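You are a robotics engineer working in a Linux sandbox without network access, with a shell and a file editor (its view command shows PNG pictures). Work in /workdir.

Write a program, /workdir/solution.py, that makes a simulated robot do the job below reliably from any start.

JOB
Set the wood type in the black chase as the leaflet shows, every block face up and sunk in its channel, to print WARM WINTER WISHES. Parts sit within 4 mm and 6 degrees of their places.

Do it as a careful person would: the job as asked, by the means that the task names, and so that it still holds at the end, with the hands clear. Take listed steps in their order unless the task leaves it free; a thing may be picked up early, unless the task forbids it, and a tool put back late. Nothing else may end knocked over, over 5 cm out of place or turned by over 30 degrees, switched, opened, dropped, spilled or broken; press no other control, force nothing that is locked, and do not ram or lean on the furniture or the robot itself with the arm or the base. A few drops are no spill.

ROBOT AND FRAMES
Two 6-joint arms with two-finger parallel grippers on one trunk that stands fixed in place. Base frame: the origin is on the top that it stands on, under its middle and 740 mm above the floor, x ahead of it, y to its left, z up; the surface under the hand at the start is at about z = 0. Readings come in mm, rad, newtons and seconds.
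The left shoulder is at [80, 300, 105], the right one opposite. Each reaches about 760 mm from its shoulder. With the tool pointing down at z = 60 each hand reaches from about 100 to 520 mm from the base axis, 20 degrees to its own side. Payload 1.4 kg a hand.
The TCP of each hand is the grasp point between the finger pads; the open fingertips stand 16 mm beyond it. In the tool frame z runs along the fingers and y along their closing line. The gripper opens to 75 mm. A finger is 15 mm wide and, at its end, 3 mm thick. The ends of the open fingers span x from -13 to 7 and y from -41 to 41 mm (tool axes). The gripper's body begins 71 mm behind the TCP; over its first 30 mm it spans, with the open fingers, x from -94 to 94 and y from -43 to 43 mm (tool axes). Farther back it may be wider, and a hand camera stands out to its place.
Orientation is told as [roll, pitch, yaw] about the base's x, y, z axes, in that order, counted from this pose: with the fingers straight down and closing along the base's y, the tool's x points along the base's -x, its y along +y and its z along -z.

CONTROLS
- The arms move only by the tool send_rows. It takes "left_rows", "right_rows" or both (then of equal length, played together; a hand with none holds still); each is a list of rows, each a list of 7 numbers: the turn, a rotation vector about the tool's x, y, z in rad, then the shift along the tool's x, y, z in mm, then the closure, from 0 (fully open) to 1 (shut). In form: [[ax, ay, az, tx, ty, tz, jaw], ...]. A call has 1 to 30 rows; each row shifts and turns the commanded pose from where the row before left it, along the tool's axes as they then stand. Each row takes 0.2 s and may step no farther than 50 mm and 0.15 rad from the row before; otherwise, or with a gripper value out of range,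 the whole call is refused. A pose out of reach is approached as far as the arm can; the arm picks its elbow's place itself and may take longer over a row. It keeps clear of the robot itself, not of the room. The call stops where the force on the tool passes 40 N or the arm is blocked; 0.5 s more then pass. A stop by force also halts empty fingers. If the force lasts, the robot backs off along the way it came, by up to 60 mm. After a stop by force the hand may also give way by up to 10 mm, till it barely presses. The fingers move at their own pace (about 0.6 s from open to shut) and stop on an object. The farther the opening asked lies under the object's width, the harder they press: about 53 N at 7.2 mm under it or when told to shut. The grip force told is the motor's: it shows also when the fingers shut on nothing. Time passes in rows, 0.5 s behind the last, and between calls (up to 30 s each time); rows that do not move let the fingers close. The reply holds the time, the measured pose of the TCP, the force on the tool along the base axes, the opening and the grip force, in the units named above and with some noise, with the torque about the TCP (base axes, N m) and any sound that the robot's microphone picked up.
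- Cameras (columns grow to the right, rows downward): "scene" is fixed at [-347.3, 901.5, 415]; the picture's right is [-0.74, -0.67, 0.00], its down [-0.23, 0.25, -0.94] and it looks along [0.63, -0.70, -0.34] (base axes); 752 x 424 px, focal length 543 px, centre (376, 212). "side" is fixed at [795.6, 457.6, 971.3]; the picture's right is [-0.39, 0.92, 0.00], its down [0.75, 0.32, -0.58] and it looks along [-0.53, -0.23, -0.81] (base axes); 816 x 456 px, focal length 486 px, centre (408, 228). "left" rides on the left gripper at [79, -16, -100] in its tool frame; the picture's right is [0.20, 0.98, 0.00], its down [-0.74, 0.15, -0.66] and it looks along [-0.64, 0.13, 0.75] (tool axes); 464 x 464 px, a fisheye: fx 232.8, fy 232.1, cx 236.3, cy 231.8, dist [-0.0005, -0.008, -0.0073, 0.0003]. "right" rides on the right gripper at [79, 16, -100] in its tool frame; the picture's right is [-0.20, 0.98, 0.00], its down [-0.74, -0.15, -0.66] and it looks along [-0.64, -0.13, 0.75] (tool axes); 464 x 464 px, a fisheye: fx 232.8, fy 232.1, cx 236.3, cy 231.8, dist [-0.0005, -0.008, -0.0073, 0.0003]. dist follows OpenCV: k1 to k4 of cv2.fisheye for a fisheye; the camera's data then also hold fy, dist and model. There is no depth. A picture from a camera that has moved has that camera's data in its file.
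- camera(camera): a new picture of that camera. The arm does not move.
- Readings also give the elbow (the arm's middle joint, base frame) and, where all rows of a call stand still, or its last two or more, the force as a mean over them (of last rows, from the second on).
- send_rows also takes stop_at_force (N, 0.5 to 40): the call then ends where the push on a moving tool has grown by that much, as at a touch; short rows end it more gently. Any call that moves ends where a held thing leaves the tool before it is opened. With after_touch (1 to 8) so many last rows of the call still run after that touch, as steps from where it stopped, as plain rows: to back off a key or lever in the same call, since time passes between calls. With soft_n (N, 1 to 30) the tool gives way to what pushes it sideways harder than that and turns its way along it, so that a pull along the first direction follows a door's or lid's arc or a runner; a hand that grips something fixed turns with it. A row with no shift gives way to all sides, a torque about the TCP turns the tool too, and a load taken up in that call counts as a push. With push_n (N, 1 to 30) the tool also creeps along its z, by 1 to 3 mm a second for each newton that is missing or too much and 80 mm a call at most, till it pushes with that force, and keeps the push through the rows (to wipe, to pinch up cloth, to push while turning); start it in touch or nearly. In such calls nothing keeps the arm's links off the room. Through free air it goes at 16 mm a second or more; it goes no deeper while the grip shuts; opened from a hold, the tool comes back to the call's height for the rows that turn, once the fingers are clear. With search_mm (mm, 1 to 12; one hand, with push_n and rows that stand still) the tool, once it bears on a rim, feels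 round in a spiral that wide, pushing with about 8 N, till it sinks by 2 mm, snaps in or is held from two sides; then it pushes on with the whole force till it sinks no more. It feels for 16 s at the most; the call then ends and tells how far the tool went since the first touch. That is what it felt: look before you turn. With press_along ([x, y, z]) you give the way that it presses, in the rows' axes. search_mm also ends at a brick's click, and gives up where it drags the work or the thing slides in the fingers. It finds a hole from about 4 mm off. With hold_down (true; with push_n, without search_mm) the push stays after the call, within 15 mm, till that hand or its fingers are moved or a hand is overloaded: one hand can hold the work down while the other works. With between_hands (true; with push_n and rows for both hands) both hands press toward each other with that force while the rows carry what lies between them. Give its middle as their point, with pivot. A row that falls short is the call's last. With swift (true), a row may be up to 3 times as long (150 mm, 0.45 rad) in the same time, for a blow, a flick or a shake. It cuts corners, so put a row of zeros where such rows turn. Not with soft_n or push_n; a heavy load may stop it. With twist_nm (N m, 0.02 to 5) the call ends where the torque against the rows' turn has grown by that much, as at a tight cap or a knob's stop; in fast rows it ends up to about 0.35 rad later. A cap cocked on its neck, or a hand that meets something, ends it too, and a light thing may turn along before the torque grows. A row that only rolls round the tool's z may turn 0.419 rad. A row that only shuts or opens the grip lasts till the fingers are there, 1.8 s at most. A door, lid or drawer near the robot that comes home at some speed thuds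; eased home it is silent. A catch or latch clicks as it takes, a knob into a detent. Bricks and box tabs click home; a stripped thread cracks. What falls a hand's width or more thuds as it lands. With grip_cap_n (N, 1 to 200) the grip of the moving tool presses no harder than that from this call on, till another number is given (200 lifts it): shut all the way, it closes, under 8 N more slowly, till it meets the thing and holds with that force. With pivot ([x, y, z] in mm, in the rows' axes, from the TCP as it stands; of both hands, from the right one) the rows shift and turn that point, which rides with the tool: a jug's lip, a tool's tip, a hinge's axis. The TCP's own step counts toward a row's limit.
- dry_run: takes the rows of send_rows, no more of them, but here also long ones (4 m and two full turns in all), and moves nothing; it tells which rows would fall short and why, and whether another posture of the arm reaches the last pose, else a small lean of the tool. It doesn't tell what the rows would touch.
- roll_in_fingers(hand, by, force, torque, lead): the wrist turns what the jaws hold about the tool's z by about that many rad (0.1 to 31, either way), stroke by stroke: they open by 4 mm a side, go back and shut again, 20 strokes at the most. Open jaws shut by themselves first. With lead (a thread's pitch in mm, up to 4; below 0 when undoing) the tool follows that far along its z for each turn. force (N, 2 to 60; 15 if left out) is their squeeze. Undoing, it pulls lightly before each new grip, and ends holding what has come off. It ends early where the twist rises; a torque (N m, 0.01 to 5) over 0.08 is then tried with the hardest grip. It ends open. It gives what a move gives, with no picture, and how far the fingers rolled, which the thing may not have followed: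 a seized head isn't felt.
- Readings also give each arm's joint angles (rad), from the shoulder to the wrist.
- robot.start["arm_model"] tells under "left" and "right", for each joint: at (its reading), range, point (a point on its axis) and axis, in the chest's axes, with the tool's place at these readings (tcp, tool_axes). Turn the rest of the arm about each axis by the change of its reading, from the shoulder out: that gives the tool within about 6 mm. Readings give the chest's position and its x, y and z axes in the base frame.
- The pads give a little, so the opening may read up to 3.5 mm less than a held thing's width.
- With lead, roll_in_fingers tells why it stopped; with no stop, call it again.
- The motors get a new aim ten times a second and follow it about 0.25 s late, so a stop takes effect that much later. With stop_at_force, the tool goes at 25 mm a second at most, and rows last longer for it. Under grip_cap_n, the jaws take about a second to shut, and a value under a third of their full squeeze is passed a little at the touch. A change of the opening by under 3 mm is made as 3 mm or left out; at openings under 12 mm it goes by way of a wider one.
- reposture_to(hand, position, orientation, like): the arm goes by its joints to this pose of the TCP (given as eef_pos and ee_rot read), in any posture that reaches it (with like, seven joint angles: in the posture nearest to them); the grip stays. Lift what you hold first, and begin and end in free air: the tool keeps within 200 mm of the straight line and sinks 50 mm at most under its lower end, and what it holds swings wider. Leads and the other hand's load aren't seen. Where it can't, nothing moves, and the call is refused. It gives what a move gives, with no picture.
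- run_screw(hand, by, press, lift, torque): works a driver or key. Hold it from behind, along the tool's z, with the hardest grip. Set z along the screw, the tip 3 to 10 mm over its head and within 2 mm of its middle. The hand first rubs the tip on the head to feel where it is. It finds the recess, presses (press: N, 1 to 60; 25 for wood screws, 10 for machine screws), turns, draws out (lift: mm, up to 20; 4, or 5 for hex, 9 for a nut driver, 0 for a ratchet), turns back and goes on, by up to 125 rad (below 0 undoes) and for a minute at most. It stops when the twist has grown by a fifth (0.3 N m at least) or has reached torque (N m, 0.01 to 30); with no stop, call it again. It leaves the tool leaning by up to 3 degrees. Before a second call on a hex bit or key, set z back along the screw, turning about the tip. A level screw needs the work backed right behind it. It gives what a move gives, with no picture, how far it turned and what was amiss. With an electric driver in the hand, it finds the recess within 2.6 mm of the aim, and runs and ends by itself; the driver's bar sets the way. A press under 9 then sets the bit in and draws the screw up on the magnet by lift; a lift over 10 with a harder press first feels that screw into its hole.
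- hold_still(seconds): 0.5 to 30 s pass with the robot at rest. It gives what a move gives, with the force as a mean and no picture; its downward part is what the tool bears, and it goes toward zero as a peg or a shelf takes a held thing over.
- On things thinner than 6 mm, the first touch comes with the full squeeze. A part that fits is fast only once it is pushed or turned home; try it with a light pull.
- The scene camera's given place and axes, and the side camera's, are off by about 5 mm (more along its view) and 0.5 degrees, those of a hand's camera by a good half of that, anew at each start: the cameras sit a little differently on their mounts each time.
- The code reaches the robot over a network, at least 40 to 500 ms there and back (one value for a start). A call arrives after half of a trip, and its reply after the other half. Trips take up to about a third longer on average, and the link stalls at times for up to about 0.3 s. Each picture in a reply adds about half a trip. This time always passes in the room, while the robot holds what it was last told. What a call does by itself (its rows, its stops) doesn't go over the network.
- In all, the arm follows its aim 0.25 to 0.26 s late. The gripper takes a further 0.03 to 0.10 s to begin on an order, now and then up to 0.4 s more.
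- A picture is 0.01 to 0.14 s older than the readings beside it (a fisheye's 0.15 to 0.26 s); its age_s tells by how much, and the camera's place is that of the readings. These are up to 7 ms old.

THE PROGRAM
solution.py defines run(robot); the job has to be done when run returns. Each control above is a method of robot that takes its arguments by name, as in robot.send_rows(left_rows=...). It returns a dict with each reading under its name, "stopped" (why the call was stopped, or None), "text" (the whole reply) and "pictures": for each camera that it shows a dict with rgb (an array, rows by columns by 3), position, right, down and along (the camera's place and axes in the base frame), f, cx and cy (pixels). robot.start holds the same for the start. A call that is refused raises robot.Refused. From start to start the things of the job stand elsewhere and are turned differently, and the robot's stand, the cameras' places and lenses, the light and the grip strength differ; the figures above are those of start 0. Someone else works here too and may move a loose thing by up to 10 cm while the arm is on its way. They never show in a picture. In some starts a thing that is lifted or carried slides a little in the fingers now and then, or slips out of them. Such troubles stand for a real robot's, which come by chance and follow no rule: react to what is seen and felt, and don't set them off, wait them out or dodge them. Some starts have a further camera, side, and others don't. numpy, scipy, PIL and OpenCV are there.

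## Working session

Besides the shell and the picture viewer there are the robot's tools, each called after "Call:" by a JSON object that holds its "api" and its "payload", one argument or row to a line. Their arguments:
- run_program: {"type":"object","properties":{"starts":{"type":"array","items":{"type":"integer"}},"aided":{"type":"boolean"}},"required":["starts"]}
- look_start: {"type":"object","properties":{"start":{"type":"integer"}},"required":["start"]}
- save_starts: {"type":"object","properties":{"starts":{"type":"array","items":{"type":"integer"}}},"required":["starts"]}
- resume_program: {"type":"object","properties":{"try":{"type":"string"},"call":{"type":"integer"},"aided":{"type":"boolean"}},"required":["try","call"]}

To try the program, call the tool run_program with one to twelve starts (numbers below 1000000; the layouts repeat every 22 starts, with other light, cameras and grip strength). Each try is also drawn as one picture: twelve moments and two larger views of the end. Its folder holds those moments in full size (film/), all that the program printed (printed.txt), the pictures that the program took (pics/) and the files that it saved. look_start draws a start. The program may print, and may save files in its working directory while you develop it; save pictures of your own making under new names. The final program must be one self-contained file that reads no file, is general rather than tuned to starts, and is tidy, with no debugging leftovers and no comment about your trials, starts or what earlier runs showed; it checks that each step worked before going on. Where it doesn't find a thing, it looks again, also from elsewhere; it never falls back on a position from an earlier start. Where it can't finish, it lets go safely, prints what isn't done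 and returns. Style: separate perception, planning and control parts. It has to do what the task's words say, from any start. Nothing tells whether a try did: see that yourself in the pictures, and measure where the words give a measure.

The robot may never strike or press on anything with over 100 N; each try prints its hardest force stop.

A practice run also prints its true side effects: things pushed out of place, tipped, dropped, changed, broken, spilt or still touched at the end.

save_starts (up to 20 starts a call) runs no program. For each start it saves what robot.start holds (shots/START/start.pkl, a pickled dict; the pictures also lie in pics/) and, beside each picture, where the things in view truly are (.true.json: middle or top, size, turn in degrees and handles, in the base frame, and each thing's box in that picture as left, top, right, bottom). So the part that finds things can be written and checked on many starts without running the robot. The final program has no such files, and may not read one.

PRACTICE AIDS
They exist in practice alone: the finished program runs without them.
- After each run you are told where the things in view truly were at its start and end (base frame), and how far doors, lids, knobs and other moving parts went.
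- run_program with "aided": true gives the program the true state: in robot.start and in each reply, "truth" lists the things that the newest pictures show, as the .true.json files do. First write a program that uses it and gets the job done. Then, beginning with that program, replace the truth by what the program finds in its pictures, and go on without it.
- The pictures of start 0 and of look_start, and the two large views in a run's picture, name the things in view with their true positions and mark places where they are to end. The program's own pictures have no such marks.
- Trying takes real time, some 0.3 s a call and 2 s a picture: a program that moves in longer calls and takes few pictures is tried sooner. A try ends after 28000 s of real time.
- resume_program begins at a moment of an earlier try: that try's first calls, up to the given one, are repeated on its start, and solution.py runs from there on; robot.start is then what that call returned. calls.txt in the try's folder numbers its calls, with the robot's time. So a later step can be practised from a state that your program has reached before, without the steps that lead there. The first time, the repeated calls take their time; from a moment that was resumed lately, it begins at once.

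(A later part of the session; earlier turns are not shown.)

```bash
cd /workdir; cat src/g_search.py src/h_bench.py; cat src/b_glyphs.py
```

```text
# ---- Searching a picture for the chase, the leaflet and blocks ----

def in_sight(view_pose, points, boxes):
    """Whether no box stands between the camera and the points."""
    free = np.ones(points.shape[:-1], bool)
    for pose, half in boxes:
        local = (points - pose[:3, 3]) @ pose[:3, :3]
        enter, leave = box_crossing(local, (inv(pose) @ view_pose)[:3, 3] - local, -half, half)
        free &= (enter > leave) | (leave < 0) | (enter > 1)
    return free


class Overhead:
    """A picture as if taken from straight above a level plane; rows run along x, columns along y."""

    def __init__(self, view, height, pitch, radius, boxes=()):
        self.view, self.height, self.pitch = view, height, pitch
        steps = np.arange(-radius, radius, pitch)
        self.points = np.stack(np.broadcast_arrays(view.pose[0, 3] + steps[:, None], view.pose[1, 3] + steps, height), -1)
        pixels = view.pixels(self.points)
        self.known = (sample(view.clear, pixels) > 0.99) & (np.hypot(steps[:, None], steps) < radius)
        self.known[self.known] = in_sight(view.pose, self.points[self.known], boxes)
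        self.image = sample(blur(view.image, 0.6), pixels) + 0.02
        self.grey = self.bare = self.woody = np.zeros_like(self.known)
        self.contrast = np.zeros_like(self.image)
        grey = self.known & (norm(chroma(self.image) - chroma(np.array(TABLE_GREY)), axis=-1) < 0.06)
        if grey.sum() > 100:
            table = np.median(self.image[grey], axis=0)
            light = self.image.sum(-1) / table.sum()
            self.woody = self.known & (contrast_to(table * light[..., None], self.image)[..., 1] > 0.2) & (light > 0.3)
            self.grey = (self.known & (norm(chroma(self.image) - chroma(table), axis=-1) < 0.035) & (light > 0.5)
                         & (light < 1.45))
            self.bare = self.grey & (blur(np.float32(self.woody), 8 / pitch) < 0.02)
            weight = np.float32(self.bare)
            light = (blur(weight * light, 25 / pitch) + 0.02) / (blur(weight, 25 / pitch) + 0.02)
            self.contrast = contrast_to(table * light[..., None], self.image) * self.known[..., None]

    def on_table(self, pose, half):
        """Whether the table's grey lies round a box."""
        ring = carry(pose, spaced((half + 16) * [(1, 1, 0), (-1, 1, 0), (-1, -1, 0), (1, -1, 0)], 6, closed=True))
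        grey, known = (sample(np.float32(mask), self.cells(ring)).sum() for mask in (self.grey, self.known))
        return grey > 0.55 * known

    def cells(self, points):
        """Column and row of points of the plane."""
        return (points[..., :2] - self.points[0, 0, :2])[..., ::-1] / self.pitch

    def stencil(self, radius):
        """Offsets, in the plane, of the cells of a square template."""
        cells = int(radius / self.pitch)
        return np.stack(np.meshgrid(*[np.arange(-cells, cells + 1) * self.pitch] * 2, indexing="ij"), -1)


def contrast_to(ground, colours):
    """How much brighter, yellower and redder than the ground colours are."""
    return np.float32((np.divide(colours, ground) - 1) @ np.array([[0.33, 0, 1], [0.33, 1.5, -1], [0.33, -1.5, 0]]))


def search_chase(view):
    """The best sighting of the chase anywhere in a picture, or None."""
    plan = Overhead(view, CHASE_TOP, 3, 480)
    warm, red = np.clip(plan.contrast[..., 1] / 0.5, 0, 1), np.clip(plan.contrast[..., 2] / 0.4 - 1, 0, 1)
    warm = np.float32((warm - 0.3) * plan.known)
    guesses = []
    for angle in np.radians(np.arange(-24, 25, 3)):
        x, y = np.moveaxis(plan.stencil(160) @ turn(Z, angle)[:2, :2], -1, 0)
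        inside = (np.abs(x) < CHASE_OUTSIDE[X]) & (np.abs(y) < CHASE_OUTSIDE[Y])
        rails = sum((np.abs(x) > low) & (np.abs(x) < high) for low, high in RAILS) * (np.abs(y) < CHASE_INSIDE[Y])
        mark = (x > RED_MARK[0]) & (x < RED_MARK[1]) & (np.abs(y) < RED_MARK[2])
        score = (cv2.filter2D(warm, -1, np.float32(rails - 0.3 * inside), borderType=cv2.BORDER_CONSTANT)
                 + cv2.filter2D(red, -1, np.float32(3 * mark), borderType=cv2.BORDER_CONSTANT))
        guesses.append((score.max(), angle, plan.points.reshape(-1, 3)[score.argmax()]))
    _, angle, place = max(guesses, key=lambda guess: guess[0])
    spacing = RAILS[1][0] - RAILS[0][0]
    found = [sight_chase(view, shift(*place) @ turn(Z, angle) @ shift(k * spacing), reaches=(14, 12, 9, 6, 4, 3))
             for k in (-1, 0, 1)]
    return min((sighting for sighting in found if sighting and sighting.share > 0.4 and sighting.misfit < 0.15),
               key=lambda sighting: sighting.misfit, default=None)


def search_leaflet(views, chase):
    """The pose of the leaflet behind the chase, from the white margin at its foot and sides, or None."""
    sheet, rim = turn(Y, LEAFLET_LEAN), 4
    across, up = np.linspace(-0.95, 0.95, 24) * LEAFLET_HALF_WIDTH, np.linspace(6, 110, 12)
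    inner = [carry(sheet, [(0, y, rim) for y in across] + [(0, s * (LEAFLET_HALF_WIDTH - rim), z) for s in (1, -1) for z in up])]
    outer = [[(-rim, y, 0) for y in across], carry(sheet, [(0, s * (LEAFLET_HALF_WIDTH + rim), z) for s in (1, -1) for z in up])]
    points = np.vstack(inner + outer)
    whiteness = [np.float32(np.log(view.image.min(-1) + 0.02)) for view in views]
    best = np.array([CHASE_OUTSIDE[X] + 45, 0, 0])
    for reach in ((45, 80, 0.15), (8, 12, 0.03)):
        trials = best + np.stack(np.meshgrid(*[np.linspace(-r, r, 19) for r in reach]), -1).reshape(-1, 3)
        poses = levelled(chase, 0) @ shift(trials[:, 0], trials[:, 1]) @ turn(Z, trials[:, 2])
        placed = carry(poses, points).reshape(len(trials), 2, -1, 3)
        step, count = 0, 0
        for view, white in zip(views, whiteness):
            pixels = view.pixels(placed)
            seen = sample(view.clear, pixels).min(1) > 0.99
            step = step + seen * np.clip(-np.diff(sample(white, pixels), axis=1)[:, 0] / 0.3, -1, 1)
            count = count + seen
        score = (step / (count + 0.5)).mean(1)
        best = trials[score.argmax()]
    return poses[score.argmax()] if score.max() > 0.4 else None


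class LetterStencils:
    """The letters and the star at all headings, as they stand out from the table in an Overhead, at several slants."""

    PITCH, CELLS, REACH = 2.0, 17, 12  # a cell's size; in cells, half a stencil and how far round it is tried
    HEIGHT, EYE, SLANTS = TYPE_HEIGHT - 1, 200.0, np.array([0.1, 0.35, 0.6, 0.85, 1.1])

    def __init__(self):
        self.kinds = [(sort, angle) for sort in SORTS.values() if not sort.is_border for angle in
                      np.radians(np.arange(0, 180 if sort.name in EITHER_WAY_UP + NEARLY_EITHER_WAY_UP else 360, 12))]
        self.stencils = [np.array([self.draw(sort, angle, slant).ravel() for sort, angle in self.kinds])
                         for slant in self.SLANTS]

    def project(self, points):
        return points[..., 1::-1] * (self.EYE / self.PITCH) / -points[..., 2:]

    def draw(self, sort, angle, slant):
        pose = shift(slant * self.EYE, 0, TYPE_HEIGHT / 2 - self.HEIGHT - self.EYE) @ turn(Z, angle)
        corner = np.array([0, slant * (self.EYE - self.HEIGHT / 2) / self.PITCH]) - self.CELLS
        cover = blur(sort.draw(self, pose, corner, np.full(2, 2 * self.CELLS + 1)), 0.7)
        stencil = cover @ contrast_to(TABLE_GREY, sort.colours) * 0.8
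        return stencil - stencil.mean((0, 1)) * (1, 0, 0)

    def guesses(self, plan, wanted):
        """For each place that looks like a block, the likeliest poses of each sort."""
        wood, groups = blur(np.float32(plan.woody & wanted), 8 / plan.pitch), []
        while wood.max() > 0.06 and len(groups) < 30:
            place = plan.points.reshape(-1, 3)[wood.argmax()]
            group = self.guesses_at(plan, place)
            wood[norm(plan.points - place, axis=-1) < 20] = 0
            if group and all(norm((group[0][1] - other[0][1])[:2, 3]) > 15 for other in groups):
                wood[box_distance(plan.points, group[0][1], group[0][0].half) < 22] = 0
                groups.append(group)
        return groups

    def guesses_at(self, plan, place):
        ray = place - plan.view.pose[:3, 3]
        level = np.abs(self.SLANTS - np.hypot(*ray[:2]) / -ray[Z]).argmin()
        frame = shift(*place) @ turn(Z, np.arctan2(ray[Y], ray[X]))
        steps = np.arange(-self.CELLS - self.REACH, self.CELLS + self.REACH + 1) * self.PITCH
        points = carry(frame, np.stack(np.broadcast_arrays(steps[:, None], steps, 0), -1))
        patches = np.lib.stride_tricks.sliding_window_view(sample(plan.contrast, plan.cells(points)),
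                                                           (2 * self.CELLS + 1,) * 2 + (3,))
        stencils = np.float32(self.stencils[level])
        score = 2 * patches.reshape(-1, stencils.shape[1]) @ stencils.T - (stencils ** 2).sum(1)
        if score.max() < 2:
            return []
        middles = points[self.CELLS:-self.CELLS, self.CELLS:-self.CELLS].reshape(-1, 3)
        middles = middles + frame[:3, X] * self.SLANTS[level] * self.HEIGHT / 2 - (0, 0, self.HEIGHT - TYPE_HEIGHT / 2)
        score[norm(middles - middles[score.max(1).argmax()], axis=1) > 14] = -np.inf
        group = []
        for kind in np.argsort(-score.max(0)):
            sort, angle = self.kinds[kind]
            pose = shift(*middles[score[:, kind].argmax()]) @ turn(Z, heading(frame) + angle)
            tried = [other for other_sort, other in group if other_sort is sort]
            if len(tried) < 2 and all(pose[:3, X] @ other[:3, X] < 0.8 for other in tried):
                group.append((sort, pose))
        return group[:8]


STENCILS = LetterStencils()


def greenness(colours):
    """1 for the diamonds' green, 0 for wood, ink and table."""
    return np.clip((chroma(colours) @ (-1, 1, 0) - 0.04) / 0.05, 0, 1)


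def border_guesses(plan, wanted):
    """For each row of green diamonds, the pose of a border."""
    green = (greenness(plan.image) > 0.5) & wanted & plan.known & (blur(np.float32(plan.woody), 2) > 0.03)
    count, labels = cv2.connectedComponents(cv2.dilate(np.uint8(green), np.ones((6, 6))))
    groups = []
    for label in range(1, count):
        points = plan.points[(labels == label) & green][:, :2]
        if len(points) > 30:
            middle = points.mean(0)
            along = np.linalg.svd(points - middle, full_matrices=False)[2][0]
            phase = np.angle(np.exp(2j * np.pi * ((points - middle) @ along) / DIAMOND_PITCH).sum())
            pose = (shift(*middle + along * phase / (2 * np.pi) * DIAMOND_PITCH, TYPE_HEIGHT / 2)
                    @ turn(Z, np.arctan2(along[1], along[0])))
            groups.append([(SORTS["="], count_diamonds(plan.view, pose)[0])])
    return groups


def count_diamonds(view, pose):
    """A border's pose moved by whole diamonds to where its row ends, and whether an end shows."""
    places, shifts = np.arange(-12, 13), np.array(sorted(range(-6, 7), key=abs))
    points = carry(pose, [(place * DIAMOND_PITCH, 0, TYPE_HEIGHT / 2) for place in places])
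    steep = (points - view.pose[:3, 3]) @ -pose[:3, Z] > 0.45 * norm(points - view.pose[:3, 3], axis=1)
    present = (greenness(sample(blur(view.image, 1), view.pixels(points))) - 0.5) * view.shows(points) * steep
    score = np.where(np.abs(places - shifts[:, None]) <= 5, 1, -1) @ present - 0.03 * np.abs(shifts)
    return pose @ shift(shifts[score.argmax()] * DIAMOND_PITCH), np.diff(np.sort(score)[-2:])[0] > 0.6


GOOD_FIT, POOR_FIT = 0.15, 0.22
LYING = (5, 5, 4, 0.03, 0.03, 0.15)  # leeway for a block that lies flat


def identify(view, guesses, on_table=True):
    """The sighting that fits best of these sorts and poses, or None, and whether it leaves no doubt of the sort."""
    found = []
    for rounds, keep in (((2.0, 1.5, 1.0), 4), ((0.7, 0), 4)):
        found = [fit_block(view, sort, pose, LYING, on_table, rounds) for sort, pose in guesses]
        found = sorted((sighting for sighting in found if sighting), key=lambda sighting: sighting.misfit)[:keep]
        guesses = [(sighting.sort, sighting.pose) for sighting in found]
    if not found or found[0].misfit > 1.5 * POOR_FIT:
        return None, False
    best = sight_block(view, found[0].sort, found[0].pose, on_table)
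    if best is None:
        return None, False
    rival = min((other.misfit for other in found if other.sort is not best.sort), default=1)
    enough = count_diamonds(view, best.pose)[1] if best.sort.is_border else best.share > 0.7
    return best, best.misfit < GOOD_FIT and enough and rival > 1.25 * best.misfit


def sight_block(view, sort, guess, on_table=True, leeway=LYING):
    """Sighting of a block of this sort near a guessed pose, the right way up if that is a close call, or None."""
    found = fit_block(view, sort, guess, leeway, on_table)
    if found and sort.is_border:
        found = fit_block(view, sort, count_diamonds(view, found.pose)[0], leeway, on_table, (0.7, 0, 0))
    if found and sort.name in NEARLY_EITHER_WAY_UP:
        other = fit_block(view, sort, found.pose @ turn(Z, np.pi), leeway, on_table, (0.7, 0, 0))
        found = other if other and other.misfit < found.misfit else found
    return found if found and found.misfit < POOR_FIT and found.share > 0.3 else None



# ---- What is known of the bench ----

@dataclass(eq=False)
class Thing:
    """The chase or a block, with the sightings of it since it last moved."""
    pose: np.ndarray
    sort: Sort = None
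    sure: bool = True  # of its sort
    sightings: list = field(default_factory=list)
    failures: Counter = field(default_factory=Counter)  # of the grips tried on it

    @property
    def box(self):
        return self.pose, self.sort.half


class Slot:
    """The place of one block in the form. A line is set from its -y end, each block against the one before."""

    def __init__(self, channel, index, before):
        self.x, self.channel_end, line = channel
        widths = [SORTS[name].width for name in line]
        self.sort, self.before, self.closes_line = SORTS[line[index]], before, index == len(line) - 1
        self.packed = sum(widths[:index]) + widths[index] / 2 - self.channel_end
        self.spread = self.packed + (2 * self.channel_end - sum(widths)) * (index + 1) / (len(line) + 1)
        self.name = f"{line[index]} of {line}" if len(line) > 1 else f"{'far' if self.x > 0 else 'near'} border"
        self.block = None

    def pose(self, y=None):
        """In the chase's frame, of the block sunk in its channel."""
        return shift(self.x, self.spread if y is None else y, TYPE_HEIGHT / 2 - CHANNEL_DEPTH) @ turn(Z, -np.pi / 2)


def slots_of(step):
    slots = []
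    for channel in step:
        for index in range(len(channel[2])):
            slots.append(Slot(channel, index, slots[-1] if index else None))
    return slots


def box_between(frame, *spans):
    low, high = np.transpose(spans)
    return frame @ shift(*(low + high) / 2), (high - low) / 2


def leaflet_boxes(pose, doubt):
    half_width = LEAFLET_HALF_WIDTH + doubt
    return [box_between(pose @ turn(Y, LEAFLET_LEAN), (-2 - doubt / 3, 6), (-half_width, half_width), (0, LEAFLET_LENGTH)),
            box_between(pose, (95, LEAFLET_FOOTING), (60 - half_width, half_width - 60), (0, 170))]


STEEP = 0.95  # the greatest slant from which a block is told for sure


def well_seen(cameras, lens, clear, points, slant=STEEP):
    """Per camera pose, whether it shows the surroundings of each point from steeply enough above."""
    rays = points - cameras[..., None, :3, 3]
    inner = cv2.erode(clear, np.ones((31, 31)), borderValue=0)
    steep = norm(rays[..., :2], axis=-1) < -slant * rays[..., Z]
    return steep & (sample(inner, lens.project(rays @ cameras[..., :3, :3])) > 0.99)


class Bench:
    """The chase, the furniture and the blocks, and which parts of the top still need a look."""

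    CELL = 20.0

    def __init__(self, sighting):
        self.chase = Thing(levelled(sighting.pose, CHASE_TOP), sightings=[sighting])
        self.leaflet = None
        self.blocks = []
        self.steps = [slots_of(step) for step in STEPS]
        self.slots = sum(self.steps, [])
        self.furnish()
        steps = [np.arange(low, high, self.CELL) for low, high in WORKPLACE]
        cells = carry(self.chase.pose, np.stack(np.meshgrid(*steps, 0), -1).reshape(-1, 3))
        self.cells = cells[cells[:, X] > 0] * (1, 1, 0) + (0, 0, STENCILS.HEIGHT)
        self.doubt = np.ones(len(self.cells))
        self.bare = np.zeros(len(self.cells), bool)

    def furnish(self):
        floor = levelled(self.chase.pose, 0)
        own = (floor @ shift(CHASE_OUTSIDE[X] + 35), 50) if self.leaflet is None else (self.leaflet, 3)
        self.furniture = (leaflet_boxes(*own) + leaflet_boxes(floor @ shift(*NEXT_LEAFLET) @ turn(Z, np.pi), 12)
                          + [box_between(floor, x, y, (0, height)) for x, y, height in NEXT_THINGS]
                          + [box_between(np.eye(4), *spans) for spans in MAST])

    @property
    def chase_box(self):
        return self.chase.pose @ shift(z=-CHASE_TOP / 2), np.r_[CHASE_OUTSIDE, CHASE_TOP / 2]

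    @property
    def loose(self):
        fast = [slot.block for slot in self.slots]
        return [block for block in self.blocks if block not in fast]

    def missing(self):
        """The sorts that the form needs and that have not been found."""
        return (Counter(slot.sort for slot in self.slots)
                - Counter(block.sort for block in self.blocks if block.sure))

    def over_chase(self, points, margin=0.0):
        return box_distance(points, self.chase.pose, np.r_[CHASE_OUTSIDE, 1e3]) < margin

    def move_chase(self, pose):
        """The chase is seen at this pose; what lies in it goes along."""
        pose = levelled(pose, CHASE_TOP)
        for block in self.blocks:
            if self.over_chase(block.pose[:3, 3]):
                block.pose = pose @ inv(self.chase.pose) @ block.pose
        self.chase.pose = pose

    def lose(self, block):
        """The block is not where it was: forget it, and look round there."""
        self.blocks.remove(block)
        self.suspect(block.pose[:3, 3], 130 + block.sort.half[X])

    def suspect(self, place, radius):
        near = norm((self.cells - place)[:, :2], axis=1) < radius
        self.doubt[near], self.bare[near] = 1, False

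    def study(self, view, measured=None):
        """Bring the blocks on the table up to date with a picture; one may have been measured in it already."""
        screens = self.furniture + ([(measured.pose, measured.sort.half + 3)] if measured else [])
        plan = Overhead(view, STENCILS.HEIGHT, 2, 1.2 * (view.pose[2, 3] - STENCILS.HEIGHT), screens)
        for block in self.loose:
            if block is not measured and not self.over_chase(block.pose[:3, 3]):
                self.review(block, plan, screens)
        workplace = box_distance(plan.points, *box_between(self.chase.pose, *WORKPLACE, (-50, 50))) < 0
        wanted = workplace & ~self.over_chase(plan.points, 12) & (plan.points[..., X] > 0)
        for pose, half in self.furniture + [block.box for block in self.blocks if block.sure]:
            wanted &= self.beside(view, plan.points, pose, half)
        for guesses in border_guesses(plan, wanted):
            self.add(plan, *identify(view, guesses))
        for block in self.blocks:
            if block.sort.is_border:
                wanted &= self.beside(view, plan.points, *block.box)
        for guesses in STENCILS.guesses(plan, wanted):
            self.add(plan, *identify(view, guesses))
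        self.tick_off(plan)

    @staticmethod
    def beside(view, points, pose, half):
        """Whether the camera's rays through these points miss a box and its surroundings."""
        eye = view.pose[:3, 3]
        return in_sight(view.pose, eye + (points - eye) * (eye[Z] / (eye[Z] - points[..., Z:])), [(pose, half + 5)])

    def review(self, block, plan, screens):
        """Measure a known block anew if the picture shows it well, and forget it if it is gone."""
        view, outline = plan.view, carry(block.pose, block.sort.corners[4:] * (0.6, 1, 1))
        ray = block.pose[:3, 3] - view.pose[:3, 3]
        if norm(ray[:2]) > -ray[Z] or not (view.shows(outline) & in_sight(view.pose, outline, screens)).all():
            return
        found = sight_block(view, block.sort, block.pose) if block.sure else None
        if found and found.misfit < GOOD_FIT + 0.03:
            if norm((found.pose - block.pose)[:2, 3]) > 8:
                block.sightings = []
            block.pose = levelled(found.pose, TYPE_HEIGHT / 2)
            block.sightings.append(found)
        elif not block.sure:
            self.blocks.remove(block)
        elif sample(np.float32(plan.bare), plan.cells(outline)).sum() > 1.5:
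            self.lose(block)

    def add(self, plan, sighting, sure):
        if sighting is None or not plan.on_table(sighting.pose, sighting.sort.half):
            return
        block = Thing(levelled(sighting.pose, TYPE_HEIGHT / 2), sighting.sort, sure, [sighting])
        points = carry(block.pose, spaced(block.sort.half * [(-0.8, 0, 0), (0.8, 0, 0)], 8))
        same = [other for other in self.blocks if box_distance(points, *other.box).min() < 4]
        if not any(other.sure for other in same):
            self.blocks = [other for other in self.blocks if other not in same] + [block]

    def tick_off(self, plan):
        view, cells = plan.view, plan.cells(self.cells)
        bare = sample(cv2.erode(np.float32(plan.bare), np.ones((9, 9))), cells) > 0.99
        self.doubt[well_seen(view.pose, view.lens, view.clear, self.cells)] *= 0.3
        self.bare = bare | (self.bare & (sample(blur(np.float32(plan.woody), 3), cells) < 0.05))
        self.doubt[bare | self.over_chase(self.cells, 10)] = 0
        for block in self.blocks:
            self.doubt[box_distance(self.cells, *block.box) < 22] = 0 if block.sure else 1.5
# The type as seen from above: width, ink, and the outlines of the face as x, y, x, y, ...
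TYPE_CASE = {
    "=": (190, GREEN, [np.add(((-7.20, 0), (0, 6.40), (7.20, 0), (0, -6.40)), (17.00 * k, 0)) for k in range(-5, 6)]),
    "*": (22, RED, [(0, 15.5, 2.3, 3.7, 10, 0, 2.3, -3.7, 0, -15.5, -2.3, -3.7, -10, 0, -2.3, 3.7)]),
    "A": (30, BLACK, [(-6.3, 15.5, 6.3, 15.5, 12.4, -9.5, 13.9, -9.5, 13.9, -15.5, 1.4, -15.5, 1.4, -9.5, 3.4, -9.5,
          2.8, -6, -2.2, -6, -2.6, -9.5, -0.6, -9.5, -0.6, -15.5, -13.9, -15.5, -13.9, -9.5, -12.6, -9.5), (0.5, 7,
          2.1, -1.5, -1.2, -1.5)]),
    "E": (26, BLACK, [(-12.2, 15.5, 12.2, 15.5, 12.2, 9.5, 10.2, 9.5, 10.2, -9.5, 12.2, -9.5, 12.2, -15.5, -12.2,
          -15.5, -12.2, -2.6, -4.4, -2.6, -4, -8.5, 0.2, -8.5, 0.2, -2.4, -3, -2, -3, 2.8, 0.2, 3.2, 0.2, 8.5, -4,
          8.5, -4.4, 3.6, -12.2, 3.6)]),
    "H": (31, BLACK, [(2.5, 2.7, 2.5, 9.5, 0.7, 9.5, 0.7, 15.5, 14.6, 15.5, 14.6, 9.5, 12.6, 9.5, 12.6, -9.5, 14.6,
          -9.5, 14.6, -15.5, 0.7, -15.5, 0.7, -9.5, 2.5, -9.5, 2.5, -3.2, -2.5, -3.2, -2.5, -9.5, -0.7, -9.5, -0.7,
          -15.5, -14.6, -15.5, -14.6, -9.5, -12.6, -9.5, -12.6, 9.5, -14.6, 9.5, -14.6, 15.5, -0.7, 15.5, -0.7, 9.5,
          -2.5, 9.5, -2.5, 2.7)]),
    "I": (16, BLACK, [(7.1, 15.5, 7.1, 9.5, 5.2, 9.5, 5.2, -9.5, 7.1, -9.5, 7.1, -15.5, -7.1, -15.5, -7.1, -9.5, -5.2,
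          -9.5, -5.2, 9.5, -7.1, 9.5, -7.1, 15.5)]),
    "M": (41, BLACK, [(-19.8, 15.5, -4.6, 15.5, -0.3, 4.5, 3.8, 15.5, 19.8, 15.5, 19.8, 9.5, 18, 9.5, 18, -9.5, 19.8,
          -9.5, 19.8, -15.5, 8.2, -15.5, 8.2, -9.5, 9.8, -9.5, 9.5, 4, 3.2, -15.5, -1.7, -15.5, -7.8, 4, -8, -9.5,
          -6.4, -9.5, -6.4, -15.5, -19.8, -15.5, -19.8, -9.5, -18, -9.5, -18, 9.5, -19.8, 9.5)]),
    "N": (34, BLACK, [(-16.2, 15.5, -4.6, 15.5, -4.6, 9.5, -6.2, 9.5, -6.2, 0.5, 3.4, 15.5, 16.2, 15.5, 16.2, 9.5,
          14.3, 9.5, 14.3, -9.5, 16.2, -9.5, 16.2, -15.5, 4.6, -15.5, 4.6, -9.5, 6.2, -9.5, 6.2, 1.5, -4.4, -15.5,
          -14.4, -15.5, -14.4, 9.5, -16.2, 9.5)]),
    "R": (29, BLACK, [(13.8, 15.5, 13.8, 9.5, 12, 9.5, 12, -9.5, 13.8, -9.5, 13.8, -15.5, -0.2, -15.5, -0.2, -9.5,
          1.6, -9.5, 1.6, -3, -0.8, -3, -2, -4.8, -2, -15.5, -13.8, -15.5, -13.8, -9.5, -12, -9.5, -11.3, -3.5, -8.8,
          -1, -11.2, 2, -12, 6, -11.4, 10, -9.4, 13.2, -6, 15, -3, 15.5), (1.6, 8.6, 1.6, 2.6, -1, 2.8, -2, 4.5, -2,
          7, -1, 8.4)]),
    "S": (25, BLACK, [(-10.5, 13.5, -5.4, 15.1, 1, 15.5, 6.2, 14.4, 9.3, 12.3, 11.5, 8, 11.6, 3.3, 10, 0.4, 8, -1.6,
          0.6, -5.6, -0.4, -7, 1.6, -7.5, 3.3, -5.6, 9.9, -6.1, 9.9, -13.1, 4.4, -15.1, -1, -15.4, -6.7, -14.1, -10.2,
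          -10.6, -11.1, -6.6, -11, -3.4, -10, -0.5, -7.4, 2.2, -0.6, 5.8, 0.3, 7.4, -1.4, 7.9, -3.3, 5.7, -10.5,
          6.4)]),
    "T": (29, BLACK, [(13.5, 15.5, 13.5, 5.8, 7.4, 5.8, 7.1, 9, 5.1, 9, 5.1, -9.5, 7.3, -9.5, 7.3, -15.5, -7.3, -15.5,
          -7.3, -9.5, -5.1, -9.5, -5.1, 9, -7.1, 9, -7.4, 5.8, -13.5, 5.8, -13.5, 15.5)]),
    "W": (44, BLACK, [(5, 15.5, 8, -1, 9.6, 9.5, 8.6, 9.5, 8.6, 15.5, 21.3, 15.5, 21.3, 9.5, 19.6, 9.5, 14.1, -15.5,
          3.7, -15.5, 0, 1.5, -3.7, -15.5, -14.1, -15.5, -19.6, 9.5, -21.3, 9.5, -21.3, 15.5, -8.6, 15.5, -8.6, 9.5,
          -9.6, 9.5, -8, -1, -5, 15.5)]),
}
```

```bash
cd /workdir; cat src/i_plan.py src/j_control.py
```

```text
# ======================================================================================
# Planning
# ======================================================================================

CARRY_HEIGHT = 40.0  # of the lowest point of the fingers and of what they hold
GRIP_HEIGHT = 10.5  # of the fingertips over the foot of a held block
ENTRY_TILT = {False: 0.13, True: 0.24}  # with which a letter, or a border, enters its channel
WALLS = (1, -1)
FINGER_OUTLINE = np.vstack([spaced(line, 6) for line in (
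    ((7.5, 1.5, 16),) + FINGER_BACK, ((-1, 1.5, 16),) + FINGER_HEEL,
    ((7.5, 0, 16), (8, 0, -20)), ((3, 1.5, 16), (-4, 5, -4), (-16, 14, -36)))])


def finger_outline(opening):
    """Points all over the lower parts of both fingers, in the tool's frame."""
    return np.vstack(finger_points(FINGER_OUTLINE, opening))


@dataclass(eq=False)
class Grip:
    """A way to take and hold a block. The poses are the tool's, in the block's frame."""
    approach: np.ndarray  # before the fingers shut; they may have to pull the block straight
    hold: np.ndarray
    width: float
    span: float  # the opening at which the fingers first touch
    cost: float
    sets: bool  # whether the block can go into a channel like this


def grips_for(sort):
    """The plain grips, then the awkward ones for blocks at the edge of reach or next to furniture."""
    def at_height(pose, opening, height):
        return shift(z=height - sort.half[Z] - carry(pose, finger_outline(opening))[:, Z].min()) @ pose

    plain, awkward = [], []
    for crosswise, flip, offset, tilt in product((0,) if sort.is_border else (0, 1), (0, np.pi),
                                                 (0, 25, -25, 50, -50, 70, -70) if sort.is_border else (0,),
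                                                 (0, 0.15, -0.15, 0.33, -0.33, 0.5, -0.5, -0.7)):
        site, tool = turn(Z, flip + crosswise * np.pi / 2) @ shift(offset), turn(Y, np.pi + tilt) @ shift(*-PINCH)
        hold, width = at_height(site @ tool, 0, GRIP_HEIGHT), sort.width if crosswise else sort.depth
        cost = 4 * abs(tilt) + (offset / 40) ** 2 + 0.2 * crosswise
        plain.append(Grip(hold, hold, width, width, cost,
                          not crosswise and abs(tilt) < (0.4 if sort.is_border else 0.2) and abs(offset) < 60))
        for lean, skew in product((0, 0.17, -0.17, 0.33, -0.33), (0,) if sort.is_border else (0, 0.4, -0.4)):
            span = width / np.cos(skew) + 14 * abs(skew) + 10 * abs(lean)
            approach = at_height(site @ turn(Z, skew) @ turn(X, lean) @ tool, span + 12,
                                 max(3.5, GRIP_HEIGHT - abs(lean) * (span + 12) / 2))
            if lean or skew:
                awkward.append(Grip(approach, hold, width, span, cost + 2 + 9 * abs(lean) + 2 * abs(skew), False))
    return plain, awkward


GRIPS = {sort: grips_for(sort) for sort in SORTS.values()}


@dataclass
class Transfer:
    """One pick and place: into a slot, or onto the table for a new grip."""
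    block: Thing
    side: str
    grip: Grip
    goal: np.ndarray  # of the block
    cost: float
    slot: Slot = None


class Body:
    """The room that an arm takes up."""

    def __init__(self, model):
        self.model = model
        self.hand = np.array(HAND_BALLS, float) * (1, model.chain.side, 1, 1)
        self.links = {joint: np.array(balls, float) for joint, balls in LINK_BALLS.items()}
        self.foot = np.array([(*model.chain.root[:2], z, 48) for z in (20, 60, 105)])

    def end_balls(self, load=None):
        """The hand's balls with the fingers' and those of a load, which is a sort and its pose in the tool's frame."""
        fingers = [np.insert(points, 3, (5, 10, 16, 16), 1) for points in
                   finger_points([(3, 0, 11), (-3, 0, -6), (-10, 4, -36), (-36, 0, -44)], FULL_OPENING * 0.85)]
        if load:
            sort, pose = load
            points = carry(pose, spaced(np.outer((-1, 1), (max(sort.half[X] - 10, 1), 0, 0)), 20))
            fingers.append(np.insert(points, 3, sort.half[Y] + 4, 1))
        return np.vstack([self.hand] + fingers)

    def balls(self, joints, load=None):
        """Centres and radii; those of the upper arm come first, those of the hand last."""
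        frames = self.model.chain.frames(joints + self.model.offsets)
        parts = [(frames[joint], balls) for joint, balls in self.links.items()] + [(frames[-1], self.end_balls(load))]
        return (np.concatenate([carry(self.model.base @ frame, balls[:, :3]) for frame, balls in parts], -2),
                np.concatenate([balls[:, 3] for _, balls in parts]))

    def clearance(self, joints, boxes, others, load=None):
        """Least distance from the boxes, from other balls, from the table, and of the hand from its own arm."""
        centres, radii = self.balls(joints, load)
        upper, hand = len(self.links[1]), sum(map(len, self.links.values()))
        gaps = [(box_distance(centres[..., 2:, :], *box) - radii[2:]).min(-1) for box in boxes]
        gaps.append((centres[..., hand:hand + len(self.hand), Z] - self.hand[:, 3]).min(-1) - TYPE_HEIGHT)
        gaps.append(ball_gap(centres, radii, others[:, :3], others[:, 3]))
        gaps.append(ball_gap(centres[..., hand:, :], radii[hand:], self.foot[:, :3], self.foot[:, 3]))
        gaps.append(ball_gap(centres[..., hand:, :], radii[hand:], centres[..., :upper, :], radii[:upper]))
        return np.min(gaps, 0)


def ball_gap(centres, radii, other_centres, other_radii):
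    distances = norm(centres[..., None, :] - other_centres[..., None, :, :], axis=-1)
    return (distances - radii[:, None] - other_radii).min((-1, -2))


def strain(joints):
    """Cost of postures: it grows toward the joints' limits and the stretched elbow, and is infinite beyond."""
    low = np.where(np.arange(6) == 2, Chain.BEND + 0.17, Chain.LOW)
    slack = np.nan_to_num(np.minimum(joints - low, Chain.HIGH - joints), nan=-1)
    return np.where(slack.min(-1) > 0.045, (np.clip(1 - slack / 0.35, 0, 1) ** 2).sum(-1), np.inf)


def lowest(tools, load=None):
    """Height of the lowest point of the fingers and the load."""
    points = np.vstack(finger_points([(7.5, 0, 16), (-1, 0, 16)], 50))
    if load:
        points = np.vstack([points, carry(load[1], load[0].corners)])
    return carry(tools, points)[..., Z].min(-1)


def raised(tools, load=None, height=CARRY_HEIGHT):
    return shift(z=np.maximum(height - lowest(tools, load), 0)) @ tools


class Planner:
    """Postures, routes and grips for one arm at a time, while the other rests."""

    MARGIN = 8.0

    def __init__(self, arms, bench):
        self.arms, self.bench = arms, bench
        self.models = {side: arm.model for side, arm in arms.items()}
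        self.bodies = {side: Body(model) for side, model in self.models.items()}
        self.stations = {side: self.upright_postures(side, (85,), (0,)) for side in arms}
        self.lookouts = {side: self.upright_postures(side, (110, 155), (0, 0.4)) for side in arms}
        self.resting = {side: arm.joints for side, arm in arms.items()}  # where each arm waits for the other

    def upright_postures(self, side, heights, leans):
        chain = self.models[side].chain
        azimuth, radius, roll, height, lean = (values.ravel() for values in np.meshgrid(
            np.arange(-1.8, 1.81, 0.2), np.arange(190, 541, 50), np.linspace(-1.8, 1.8, 7), heights, leans))
        tools = (shift(*chain.root[:2]) @ turn(Z, azimuth) @ shift(radius, 0, height) @ turn(Y, np.pi - lean)
                 @ turn(Z, roll) @ shift(Chain.TOOL[0, 3]))
        joints = chain.joints(tools)
        return joints[(strain(joints) < 1.2) & (tools[:, 0, 3] > 20)]

    def clearance(self, side, joints, load=None, other_rests=True):
        """Least distance from anything; the other arm is taken to be at its rest, or else where it is."""
        other = OTHER[side]
        centres, radii = self.bodies[other].balls(self.resting[other] if other_rests else self.arms[other].joints)
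        others = np.vstack([np.c_[centres, radii + 15], self.bodies[other].foot])
        return self.bodies[side].clearance(joints, self.bench.furniture, others, load)

    def posture_cost(self, side, tools):
        """Cost of these poses of the tool; infinite where they are out of reach or touch something."""
        joints = self.models[side].joints(tools)
        cost = strain(joints)
        able = np.isfinite(cost)
        gap = self.clearance(side, joints[able])
        cost[able] += np.where(gap > self.MARGIN / 2, np.clip(1 - gap / 25, 0, 1) * 2, np.inf)
        return cost

    # ---- Routes ----

    def leg(self, side, start, end, load):
        """The straight way in the joints, lifted where it would sag, or None if something is in the way."""
        model = self.models[side]
        path = np.linspace(start, end, int(np.abs(end - start).max() / 0.05) + 2)
        tools = model.tool(path)
        path = model.joints(raised(tools, load, min(CARRY_HEIGHT, *lowest(tools[[0, -1]], load))))
        if not ((path > Chain.LOW) & (path < Chain.HIGH)).all():
            return None
        gap = self.clearance(side, path, load, False)
        away = np.abs(path[:, None] - path[[0, -1]]).max(-1)
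        needed = np.minimum((gap[[0, -1]] - 2 + 20 * away).min(-1), 2 * self.MARGIN)
        return path if (gap >= needed).all() else None

    def route(self, side, start, end, load=None):
        """Joint angles along a free way, or None."""
        def leg(first, second):
            return self.leg(side, first, second, load)

        direct = leg(start, end)
        if direct is not None:
            return direct
        stations = self.stations[side]
        stations = stations[self.clearance(side, stations, load, False) > 2 * self.MARGIN]
        stations = stations[np.argsort(norm(stations - start, axis=1) + norm(stations - end, axis=1))][:150]
        outward, inward = [], []
        for station in stations:
            first, last = leg(start, station), leg(station, end)
            if first is not None and last is not None:
                return np.vstack([first, last])
            outward += [first] if first is not None else []
            inward += [last] if last is not None else []
        for first, last in sorted(product(outward, inward), key=lambda pair: norm(pair[0][-1] - pair[1][0]))[:100]:
            between = leg(first[-1], last[0])
            if between is not None:
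                return np.vstack([first, between, last])
        return None

    def rests(self, side):
        """Postures in which an arm is out of the other's way, the best first."""
        stations, model = self.stations[side], self.models[side]
        gap = self.bodies[side].clearance(stations, self.bench.furniture, self.bodies[OTHER[side]].foot)
        centres, _ = self.bodies[side].balls(stations)
        inward = (-centres[..., Y] * model.chain.side).max(-1)
        reach = norm(model.tool(stations)[:, :2, 3] - model.chain.root[:2], axis=1)
        cost = np.maximum(inward, -280) / 40 + reach / 100 + 0.5 * np.abs(stations[:, [0, 5]]).sum(1)
        return stations[gap > 22][np.argsort(cost[gap > 22])]

    # ---- Where to look from ----

    def prospects(self, side, points, slant=STEEP):
        """The free lookouts of an arm, and which of the points each shows well."""
        model, lookouts = self.models[side], self.lookouts[side]
        lookouts = lookouts[self.clearance(side, lookouts) > 3 * self.MARGIN]
        cameras = model.camera(lookouts)
        seen = well_seen(cameras, model.lens, model.clear_of_hand(FULL_OPENING), points, slant)
        for camera, row in zip(cameras, seen):
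            row[row] = in_sight(camera, points[row], self.bench.furniture)
        return lookouts, seen

    # ---- Grips and transfers ----

    def opening_for(self, block, grip):
        """How far to open the fingers on their way down to a block, or None if there is no room for them."""
        tool = block.pose @ grip.approach
        boxes = [other.box for other in self.bench.blocks
                 if other is not block and box_distance(tool[:3, 3], *other.box) < 90]
        boxes += [] if self.bench.over_chase(block.pose[:3, 3]) else [self.bench.chase_box]
        for spare in (18, 12, 8):
            points = carry(tool, finger_outline(grip.span + spare))
            if all(box_distance(points, *box).min() > 2 for box in boxes):
                return min(grip.span + spare, FULL_OPENING)
        return None

    def site_costs(self, side, tools):
        """Cost of going down to these poses of the tool and up again."""
        return self.posture_cost(side, np.stack([tools, shift(z=CARRY_HEIGHT) @ tools])).max(0)

    def pick_options(self, block):
        """Cost, side and grip of the best ways to take a block."""
        options = []
        for grips in GRIPS[block.sort]:
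            for side in self.models:
                costs = self.site_costs(side, block.pose @ np.array([grip.approach for grip in grips]))
                costs += [grip.cost + 3 * block.failures[side, grip] for grip in grips]
                for i in np.argsort(costs)[:min(30, np.isfinite(costs).sum())]:
                    opening = self.opening_for(block, grips[i])
                    options += [(costs[i] + (18 + grips[i].span - opening) / 10, side, grips[i])] if opening else []
            if any(cost < 4 for cost, _, _ in options):
                break
        return sorted(options, key=lambda option: option[0])

    def entry_costs(self, side, slot, turned, hold):
        """Cost of entering a slot with the block tilted toward either wall."""
        poses = [[entry_pose(slot, turned, wall, 0, slot.spread, foot, ENTRY_TILT[slot.sort.is_border])
                  for foot in (-4, 15)] for wall in WALLS]
        return self.posture_cost(side, self.bench.chase.pose @ np.array(poses) @ hold).max(1)

    def set_options(self, slot):
        """Cost, side, grip and the block's pose of each way to fill a slot."""
        options = []
        turns = (False, True) if slot.sort.name in EITHER_WAY_UP else (False,)
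        for side, grip, turned in product(self.models, GRIPS[slot.sort][0], turns):
            pose = self.bench.chase.pose @ slot.pose() @ turn(Z, np.pi * turned)
            cost = self.site_costs(side, pose @ grip.hold) if grip.sets else np.inf
            if np.isfinite(cost):
                cost += self.entry_costs(side, slot, turned, grip.hold).min() / 2 + grip.cost
                options += [(cost, side, grip, pose)] if np.isfinite(cost) else []
        return sorted(options, key=lambda option: option[0])

    def free_spots(self, block):
        """Poses on the bare table with room round them for this block and the fingers."""
        bench, sort = self.bench, block.sort
        known = bench.bare | (box_distance(bench.cells, *block.box) < 25)
        poses = (shift(*bench.cells[known, :2].T, TYPE_HEIGHT / 2)[:, None] @ turn(Z, np.radians(np.arange(0, 360, 15))))
        poses = poses.reshape(-1, 4, 4)
        spine = carry(poses, spaced(np.outer((-1, 1), (max(sort.half[X] - 15, 1), 0, 0)), 20))
        boxes = [other.box for other in bench.blocks if other is not block] + [bench.chase_box] + bench.furniture
        room = np.min([box_distance(spine, *box).min(-1) for box in boxes], 0) - sort.half[Y]
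        unknown = cKDTree(bench.cells[~known, :2]).query(spine[..., :2])[0].min(-1)
        good = (room > 20) & (unknown > Bench.CELL * 0.7) & (spine[..., X].min(-1) > 60)
        return poses[good], np.clip(1 - room[good] / 45, 0, 1) * 2

    def regrip(self, block, picks, sets):
        """The best transfer to a spot from which the block can be taken for its slot, or None."""
        spots, crowding = self.free_spots(block)
        crowding = crowding + norm((spots - self.bench.chase.pose)[:, :2, 3], axis=1) / 400
        best = None
        for (pick_cost, side, grip), (set_cost, next_side, next_grip, _) in product(picks, sets):
            base = pick_cost + set_cost + 3 + 0.5 * (side != next_side)
            rough = (strain(self.models[side].joints(spots @ grip.hold)) + crowding
                     + strain(self.models[next_side].joints(spots @ next_grip.hold)))
            order = np.argsort(rough)[:300]
            order = order[base + rough[order] < (best.cost if best else np.inf)]
            if len(order):
                costs = (base + crowding[order] + self.site_costs(side, spots[order] @ grip.hold)
                         + self.site_costs(next_side, spots[order] @ next_grip.hold))
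                if costs.min() < (best.cost if best else np.inf):
                    best = Transfer(block, side, grip, spots[order[costs.argmin()]], costs.min())
        return best

    def next_transfer(self, slot):
        """The first transfer of the best way to fill a slot with one of the known blocks, or None."""
        sets, transfers = self.set_options(slot), []
        for block in self.bench.loose:
            if block.sure and block.sort is slot.sort:
                picks = self.pick_options(block)
                direct = [Transfer(block, side, grip, pose, pick_cost + set_cost, slot)
                          for (pick_cost, side, grip), (set_cost, set_side, set_grip, pose) in product(picks, sets)
                          if side == set_side and grip is set_grip]
                if min((transfer.cost for transfer in direct), default=np.inf) > 4:
                    direct.append(self.regrip(block, best_of_each_side(picks), best_of_each_side(sets)))
                transfers += filter(None, direct)
        return min(transfers, key=lambda transfer: transfer.cost, default=None)


def best_of_each_side(options, count=3):
    return [option for side in OTHER for option in [option for option in options if option[1] == side][:count]]


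def entry_pose(slot, turned, wall, across, along, foot, tilt):
    """A block's pose in the chase's frame on its way into a channel.

    It is tilted toward one wall (+1 or -1, along x). Its lower edge lies so far across, toward that wall,
    from where it is to end, and so high above the chase's top.
    """
    half = slot.sort.half
    return (shift(slot.x + wall * (half[Y] + across), along, foot) @ turn(Y, wall * tilt)
            @ shift(-wall * half[Y], 0, half[Z]) @ turn(Z, np.pi * turned - np.pi / 2))


def entry_moves(slot, beside):
    """The ways down to the channel and into it, as across, along, foot, tilt; beside is where the free stretch begins.

    The block dips its lower edge into the channel, slides to the wall and straightens along it, so that it finds
    its way although the arm is less exact than the channel's play.
    """
    tilt, half = ENTRY_TILT[slot.sort.is_border], slot.sort.half[X]
    start = slot.spread if slot.sort.is_border else beside + half + 3.5
    snug = slot.spread if slot.sort.is_border else slot.packed - 1.5
    along = snug if slot.closes_line else start
    down = [(-3, start, 22, tilt / 2), (-3, start, 15, tilt), (-3, start, 9, tilt), (-3, start, 4.5, tilt)]
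    enter = [(-3, (start + along) / 2, 4.5, tilt), (-3, along, 4, tilt), (-3, along, 0, tilt), (-3, along, -3.3, tilt),
             (-3, along, -3.3, tilt), (0, along, -3.5, tilt), (3, along, -3.7, tilt), (3, along, -3.7, tilt),
             (3, along, -3.7, tilt * 0.6), (3, along, -3.7, tilt * 0.3), (3, along, -4, 0), (2.5, along, -6, 0),
             (1.5, along, -8, 0), (0, along, -9, 0)]
    close_up = [(0, (along + snug) / 2, -9, 0), (0, snug, -9, 0)]
    return down, enter, close_up


# ======================================================================================
# Control
# ======================================================================================

class Setback(Exception):
    """Something did not go as planned; another try may do it."""


FINGERS_DOWN = np.diag([-1.0, 1.0, -1.0])  # the tool's axes when its orientation reads zero


def read_pose(reply, side):
    pose = shift(*reply[f"{side}_eef_pos"])
    pose[:3, :3] = Rotation.from_euler("xyz", reply[f"{side}_ee_rot"]).as_matrix() @ FINGERS_DOWN
    return pose


class Lead:
    """How far each joint's command has to lie ahead of its reading, for sag and friction; learnt from the moves."""

    FRICTION = np.array([3.5, 13, 8, 9, 8, 7]) * 1e-3
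    SCATTER = 0.003

    def __init__(self, chain):
        self.chain = chain
        self.information = np.tile(np.diag(1 / np.square([0.006, 0.01, 0.003, 0.002])), (6, 1, 1))
        self.evidence = self.information[:, 2] * self.FRICTION[:, None]

    def terms(self, joints, pulling):
        twists = self.chain.twists(joints)
        lever = (twists[:3].T + np.cross(twists[3:].T, self.chain.tool(joints)[:3, 3]))[:, Z] / 300
        return np.stack([np.ones(6), lever, pulling, pulling * lever], 1)

    def needed(self, joints, pulling):
        weights = np.linalg.solve(self.information, self.evidence[..., None])[..., 0]
        return (weights * self.terms(joints, pulling)).sum(1)

    def learn(self, command, joints, pulling, moved):
        terms = self.terms(joints, pulling) * moved[:, None] / self.SCATTER
        self.information += terms[:, :, None] * terms[:, None]
        self.evidence += terms * (command - joints)[:, None] / self.SCATTER


class Arm:
    """One arm with its gripper and camera. Joint angles are those that the arm reads, poses are true ones."""

    ROW_SHIFT, ROW_TURN, ROWS_A_CALL = 48.0, 0.145, 30
    LEAST_MOVE = 0.0015  # of a joint

    def __init__(self, robot, side):
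        self.robot, self.side = robot, side
        self.model = ArmModel(side, robot.start["pictures"][side], read_pose(robot.start, side))
        self.chain = self.model.chain
        self.lead = Lead(self.chain)
        self.closure = 0.0
        self.read(robot.start)
        self.command, self.pulling = self.joints.copy(), np.zeros(6)

    def read(self, reply):
        self.joints = self.chain.joints(read_pose(reply, self.side))
        self.opening = reply[f"{self.side}_gripper_width"]

    @property
    def tool(self):
        return self.model.tool(self.joints)

    def look(self):
        return self.model.view(self.robot.camera(camera=self.side)["pictures"][self.side], self.opening)

    def anchor(self):
        """Rows are steps from the pose last commanded: make sure which that is. Only in free air."""
        pose = self.chain.tool(self.command)
        angles = Rotation.from_matrix(pose[:3, :3] @ FINGERS_DOWN).as_euler("xyz")
        try:
            self.read(self.robot.reposture_to(hand=self.side, position=pose[:3, 3].tolist(), orientation=angles.tolist()))
        except self.robot.Refused as refusal:
            raise Setback(f"the {self.side} arm cannot go there") from refusal

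    def rows_to(self, command):
        first, last = self.chain.tool(self.command), self.chain.tool(command)
        step = to_step(inv(first) @ last)
        count = int(max(norm(step[:3]) / self.ROW_SHIFT, norm(step[3:]) / self.ROW_TURN)) + 1
        poses = [blend(first, last, part) for part in np.linspace(0, 1, count + 1)]
        self.command = command
        return [[*np.roll(to_step(inv(a) @ b), 3).tolist(), self.closure] for a, b in zip(poses, poses[1:])]

    def still(self, count):
        return [[0.0] * 6 + [self.closure]] * count

    def send(self, rows):
        for first in range(0, len(rows), self.ROWS_A_CALL):
            reply = self.robot.send_rows(**{f"{self.side}_rows": rows[first:first + self.ROWS_A_CALL]})
            self.read(reply)
            if reply["stopped"] or "out of reach" in reply["text"]:
                self.command, self.pulling = self.joints + self.lead.needed(self.joints, np.zeros(6)), np.zeros(6)
                raise Setback(f"the {self.side} arm stopped short: {reply['stopped'] or 'out of reach'}")

    def follow(self, path, rest=1, touches=False):
        """Lead the joints through these angles, a row or more for each, and rest for some rows."""
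        if not np.isfinite(path).all():
            raise Setback(f"the {self.side} arm is too short for that")
        rows, reached, travelled = [], self.joints.copy(), np.zeros(6)
        for joints in path:
            moves = np.abs(joints - reached) > self.LEAST_MOVE
            pulling = np.where(moves, np.sign(joints - reached), self.pulling)
            travelled = travelled * (pulling == self.pulling) + moves * np.abs(joints - reached)
            self.pulling, reached = pulling, np.where(moves, joints, reached)
            command = np.clip(joints + self.lead.needed(joints, pulling), Chain.LOW + 0.003, Chain.HIGH - 0.003)
            rows += self.rows_to(np.where(moves, command, self.command))
        self.send(rows + self.still(rest))
        if not touches:
            self.lead.learn(self.command, self.joints, self.pulling, travelled > 0.015)

    def travel(self, path, rest=2):
        """Go along a finely spaced way at a brisk pace, easing in and out."""
        tools = self.chain.tool(path)
        turns = Rotation.from_matrix(tools[:, :3, :3])
        effort = np.maximum(norm(np.diff(tools[:, :3, 3], axis=0), axis=1) / 40, (turns[:-1].inv() * turns[1:]).magnitude() / 0.125)
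        effort = np.r_[0, np.cumsum(effort + 1e-9)]
        count = int(effort[-1]) + 1
        marks = np.unique(np.r_[0.35, np.arange(1, count + 1), count - 0.45, count - 0.12]) * effort[-1] / count
        self.follow(np.stack([np.interp(marks, effort, angles) for angles in path.T], 1), rest)

    def move(self, tools, **how):
        self.follow(self.model.joints(np.array(tools)), **how)

    def glide(self, tool, step=9.0, **how):
        """Go straight to a pose."""
        start = self.tool
        count = int(norm((tool - start)[:3, 3]) / step) + 1
        self.move([blend(start, tool, part) for part in np.r_[np.arange(1, count), count - 0.3, count] / count], **how)

    def settle(self, tool, tolerance, tries=3, **how):
        """Correct what is left of a move; gives the distance that remains, as a vector."""
        for _ in range(tries):
            if norm((self.tool - tool)[:3, 3]) < tolerance:
                break
            self.move([tool], **how)
        return (self.tool - tool)[:3, 3]

    def set_opening(self, opening):
        closure = float(np.clip(1 - opening / FULL_OPENING, 0, 1))
        if closure != self.closure:
            self.closure = closure
            self.send(self.still(2))
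```

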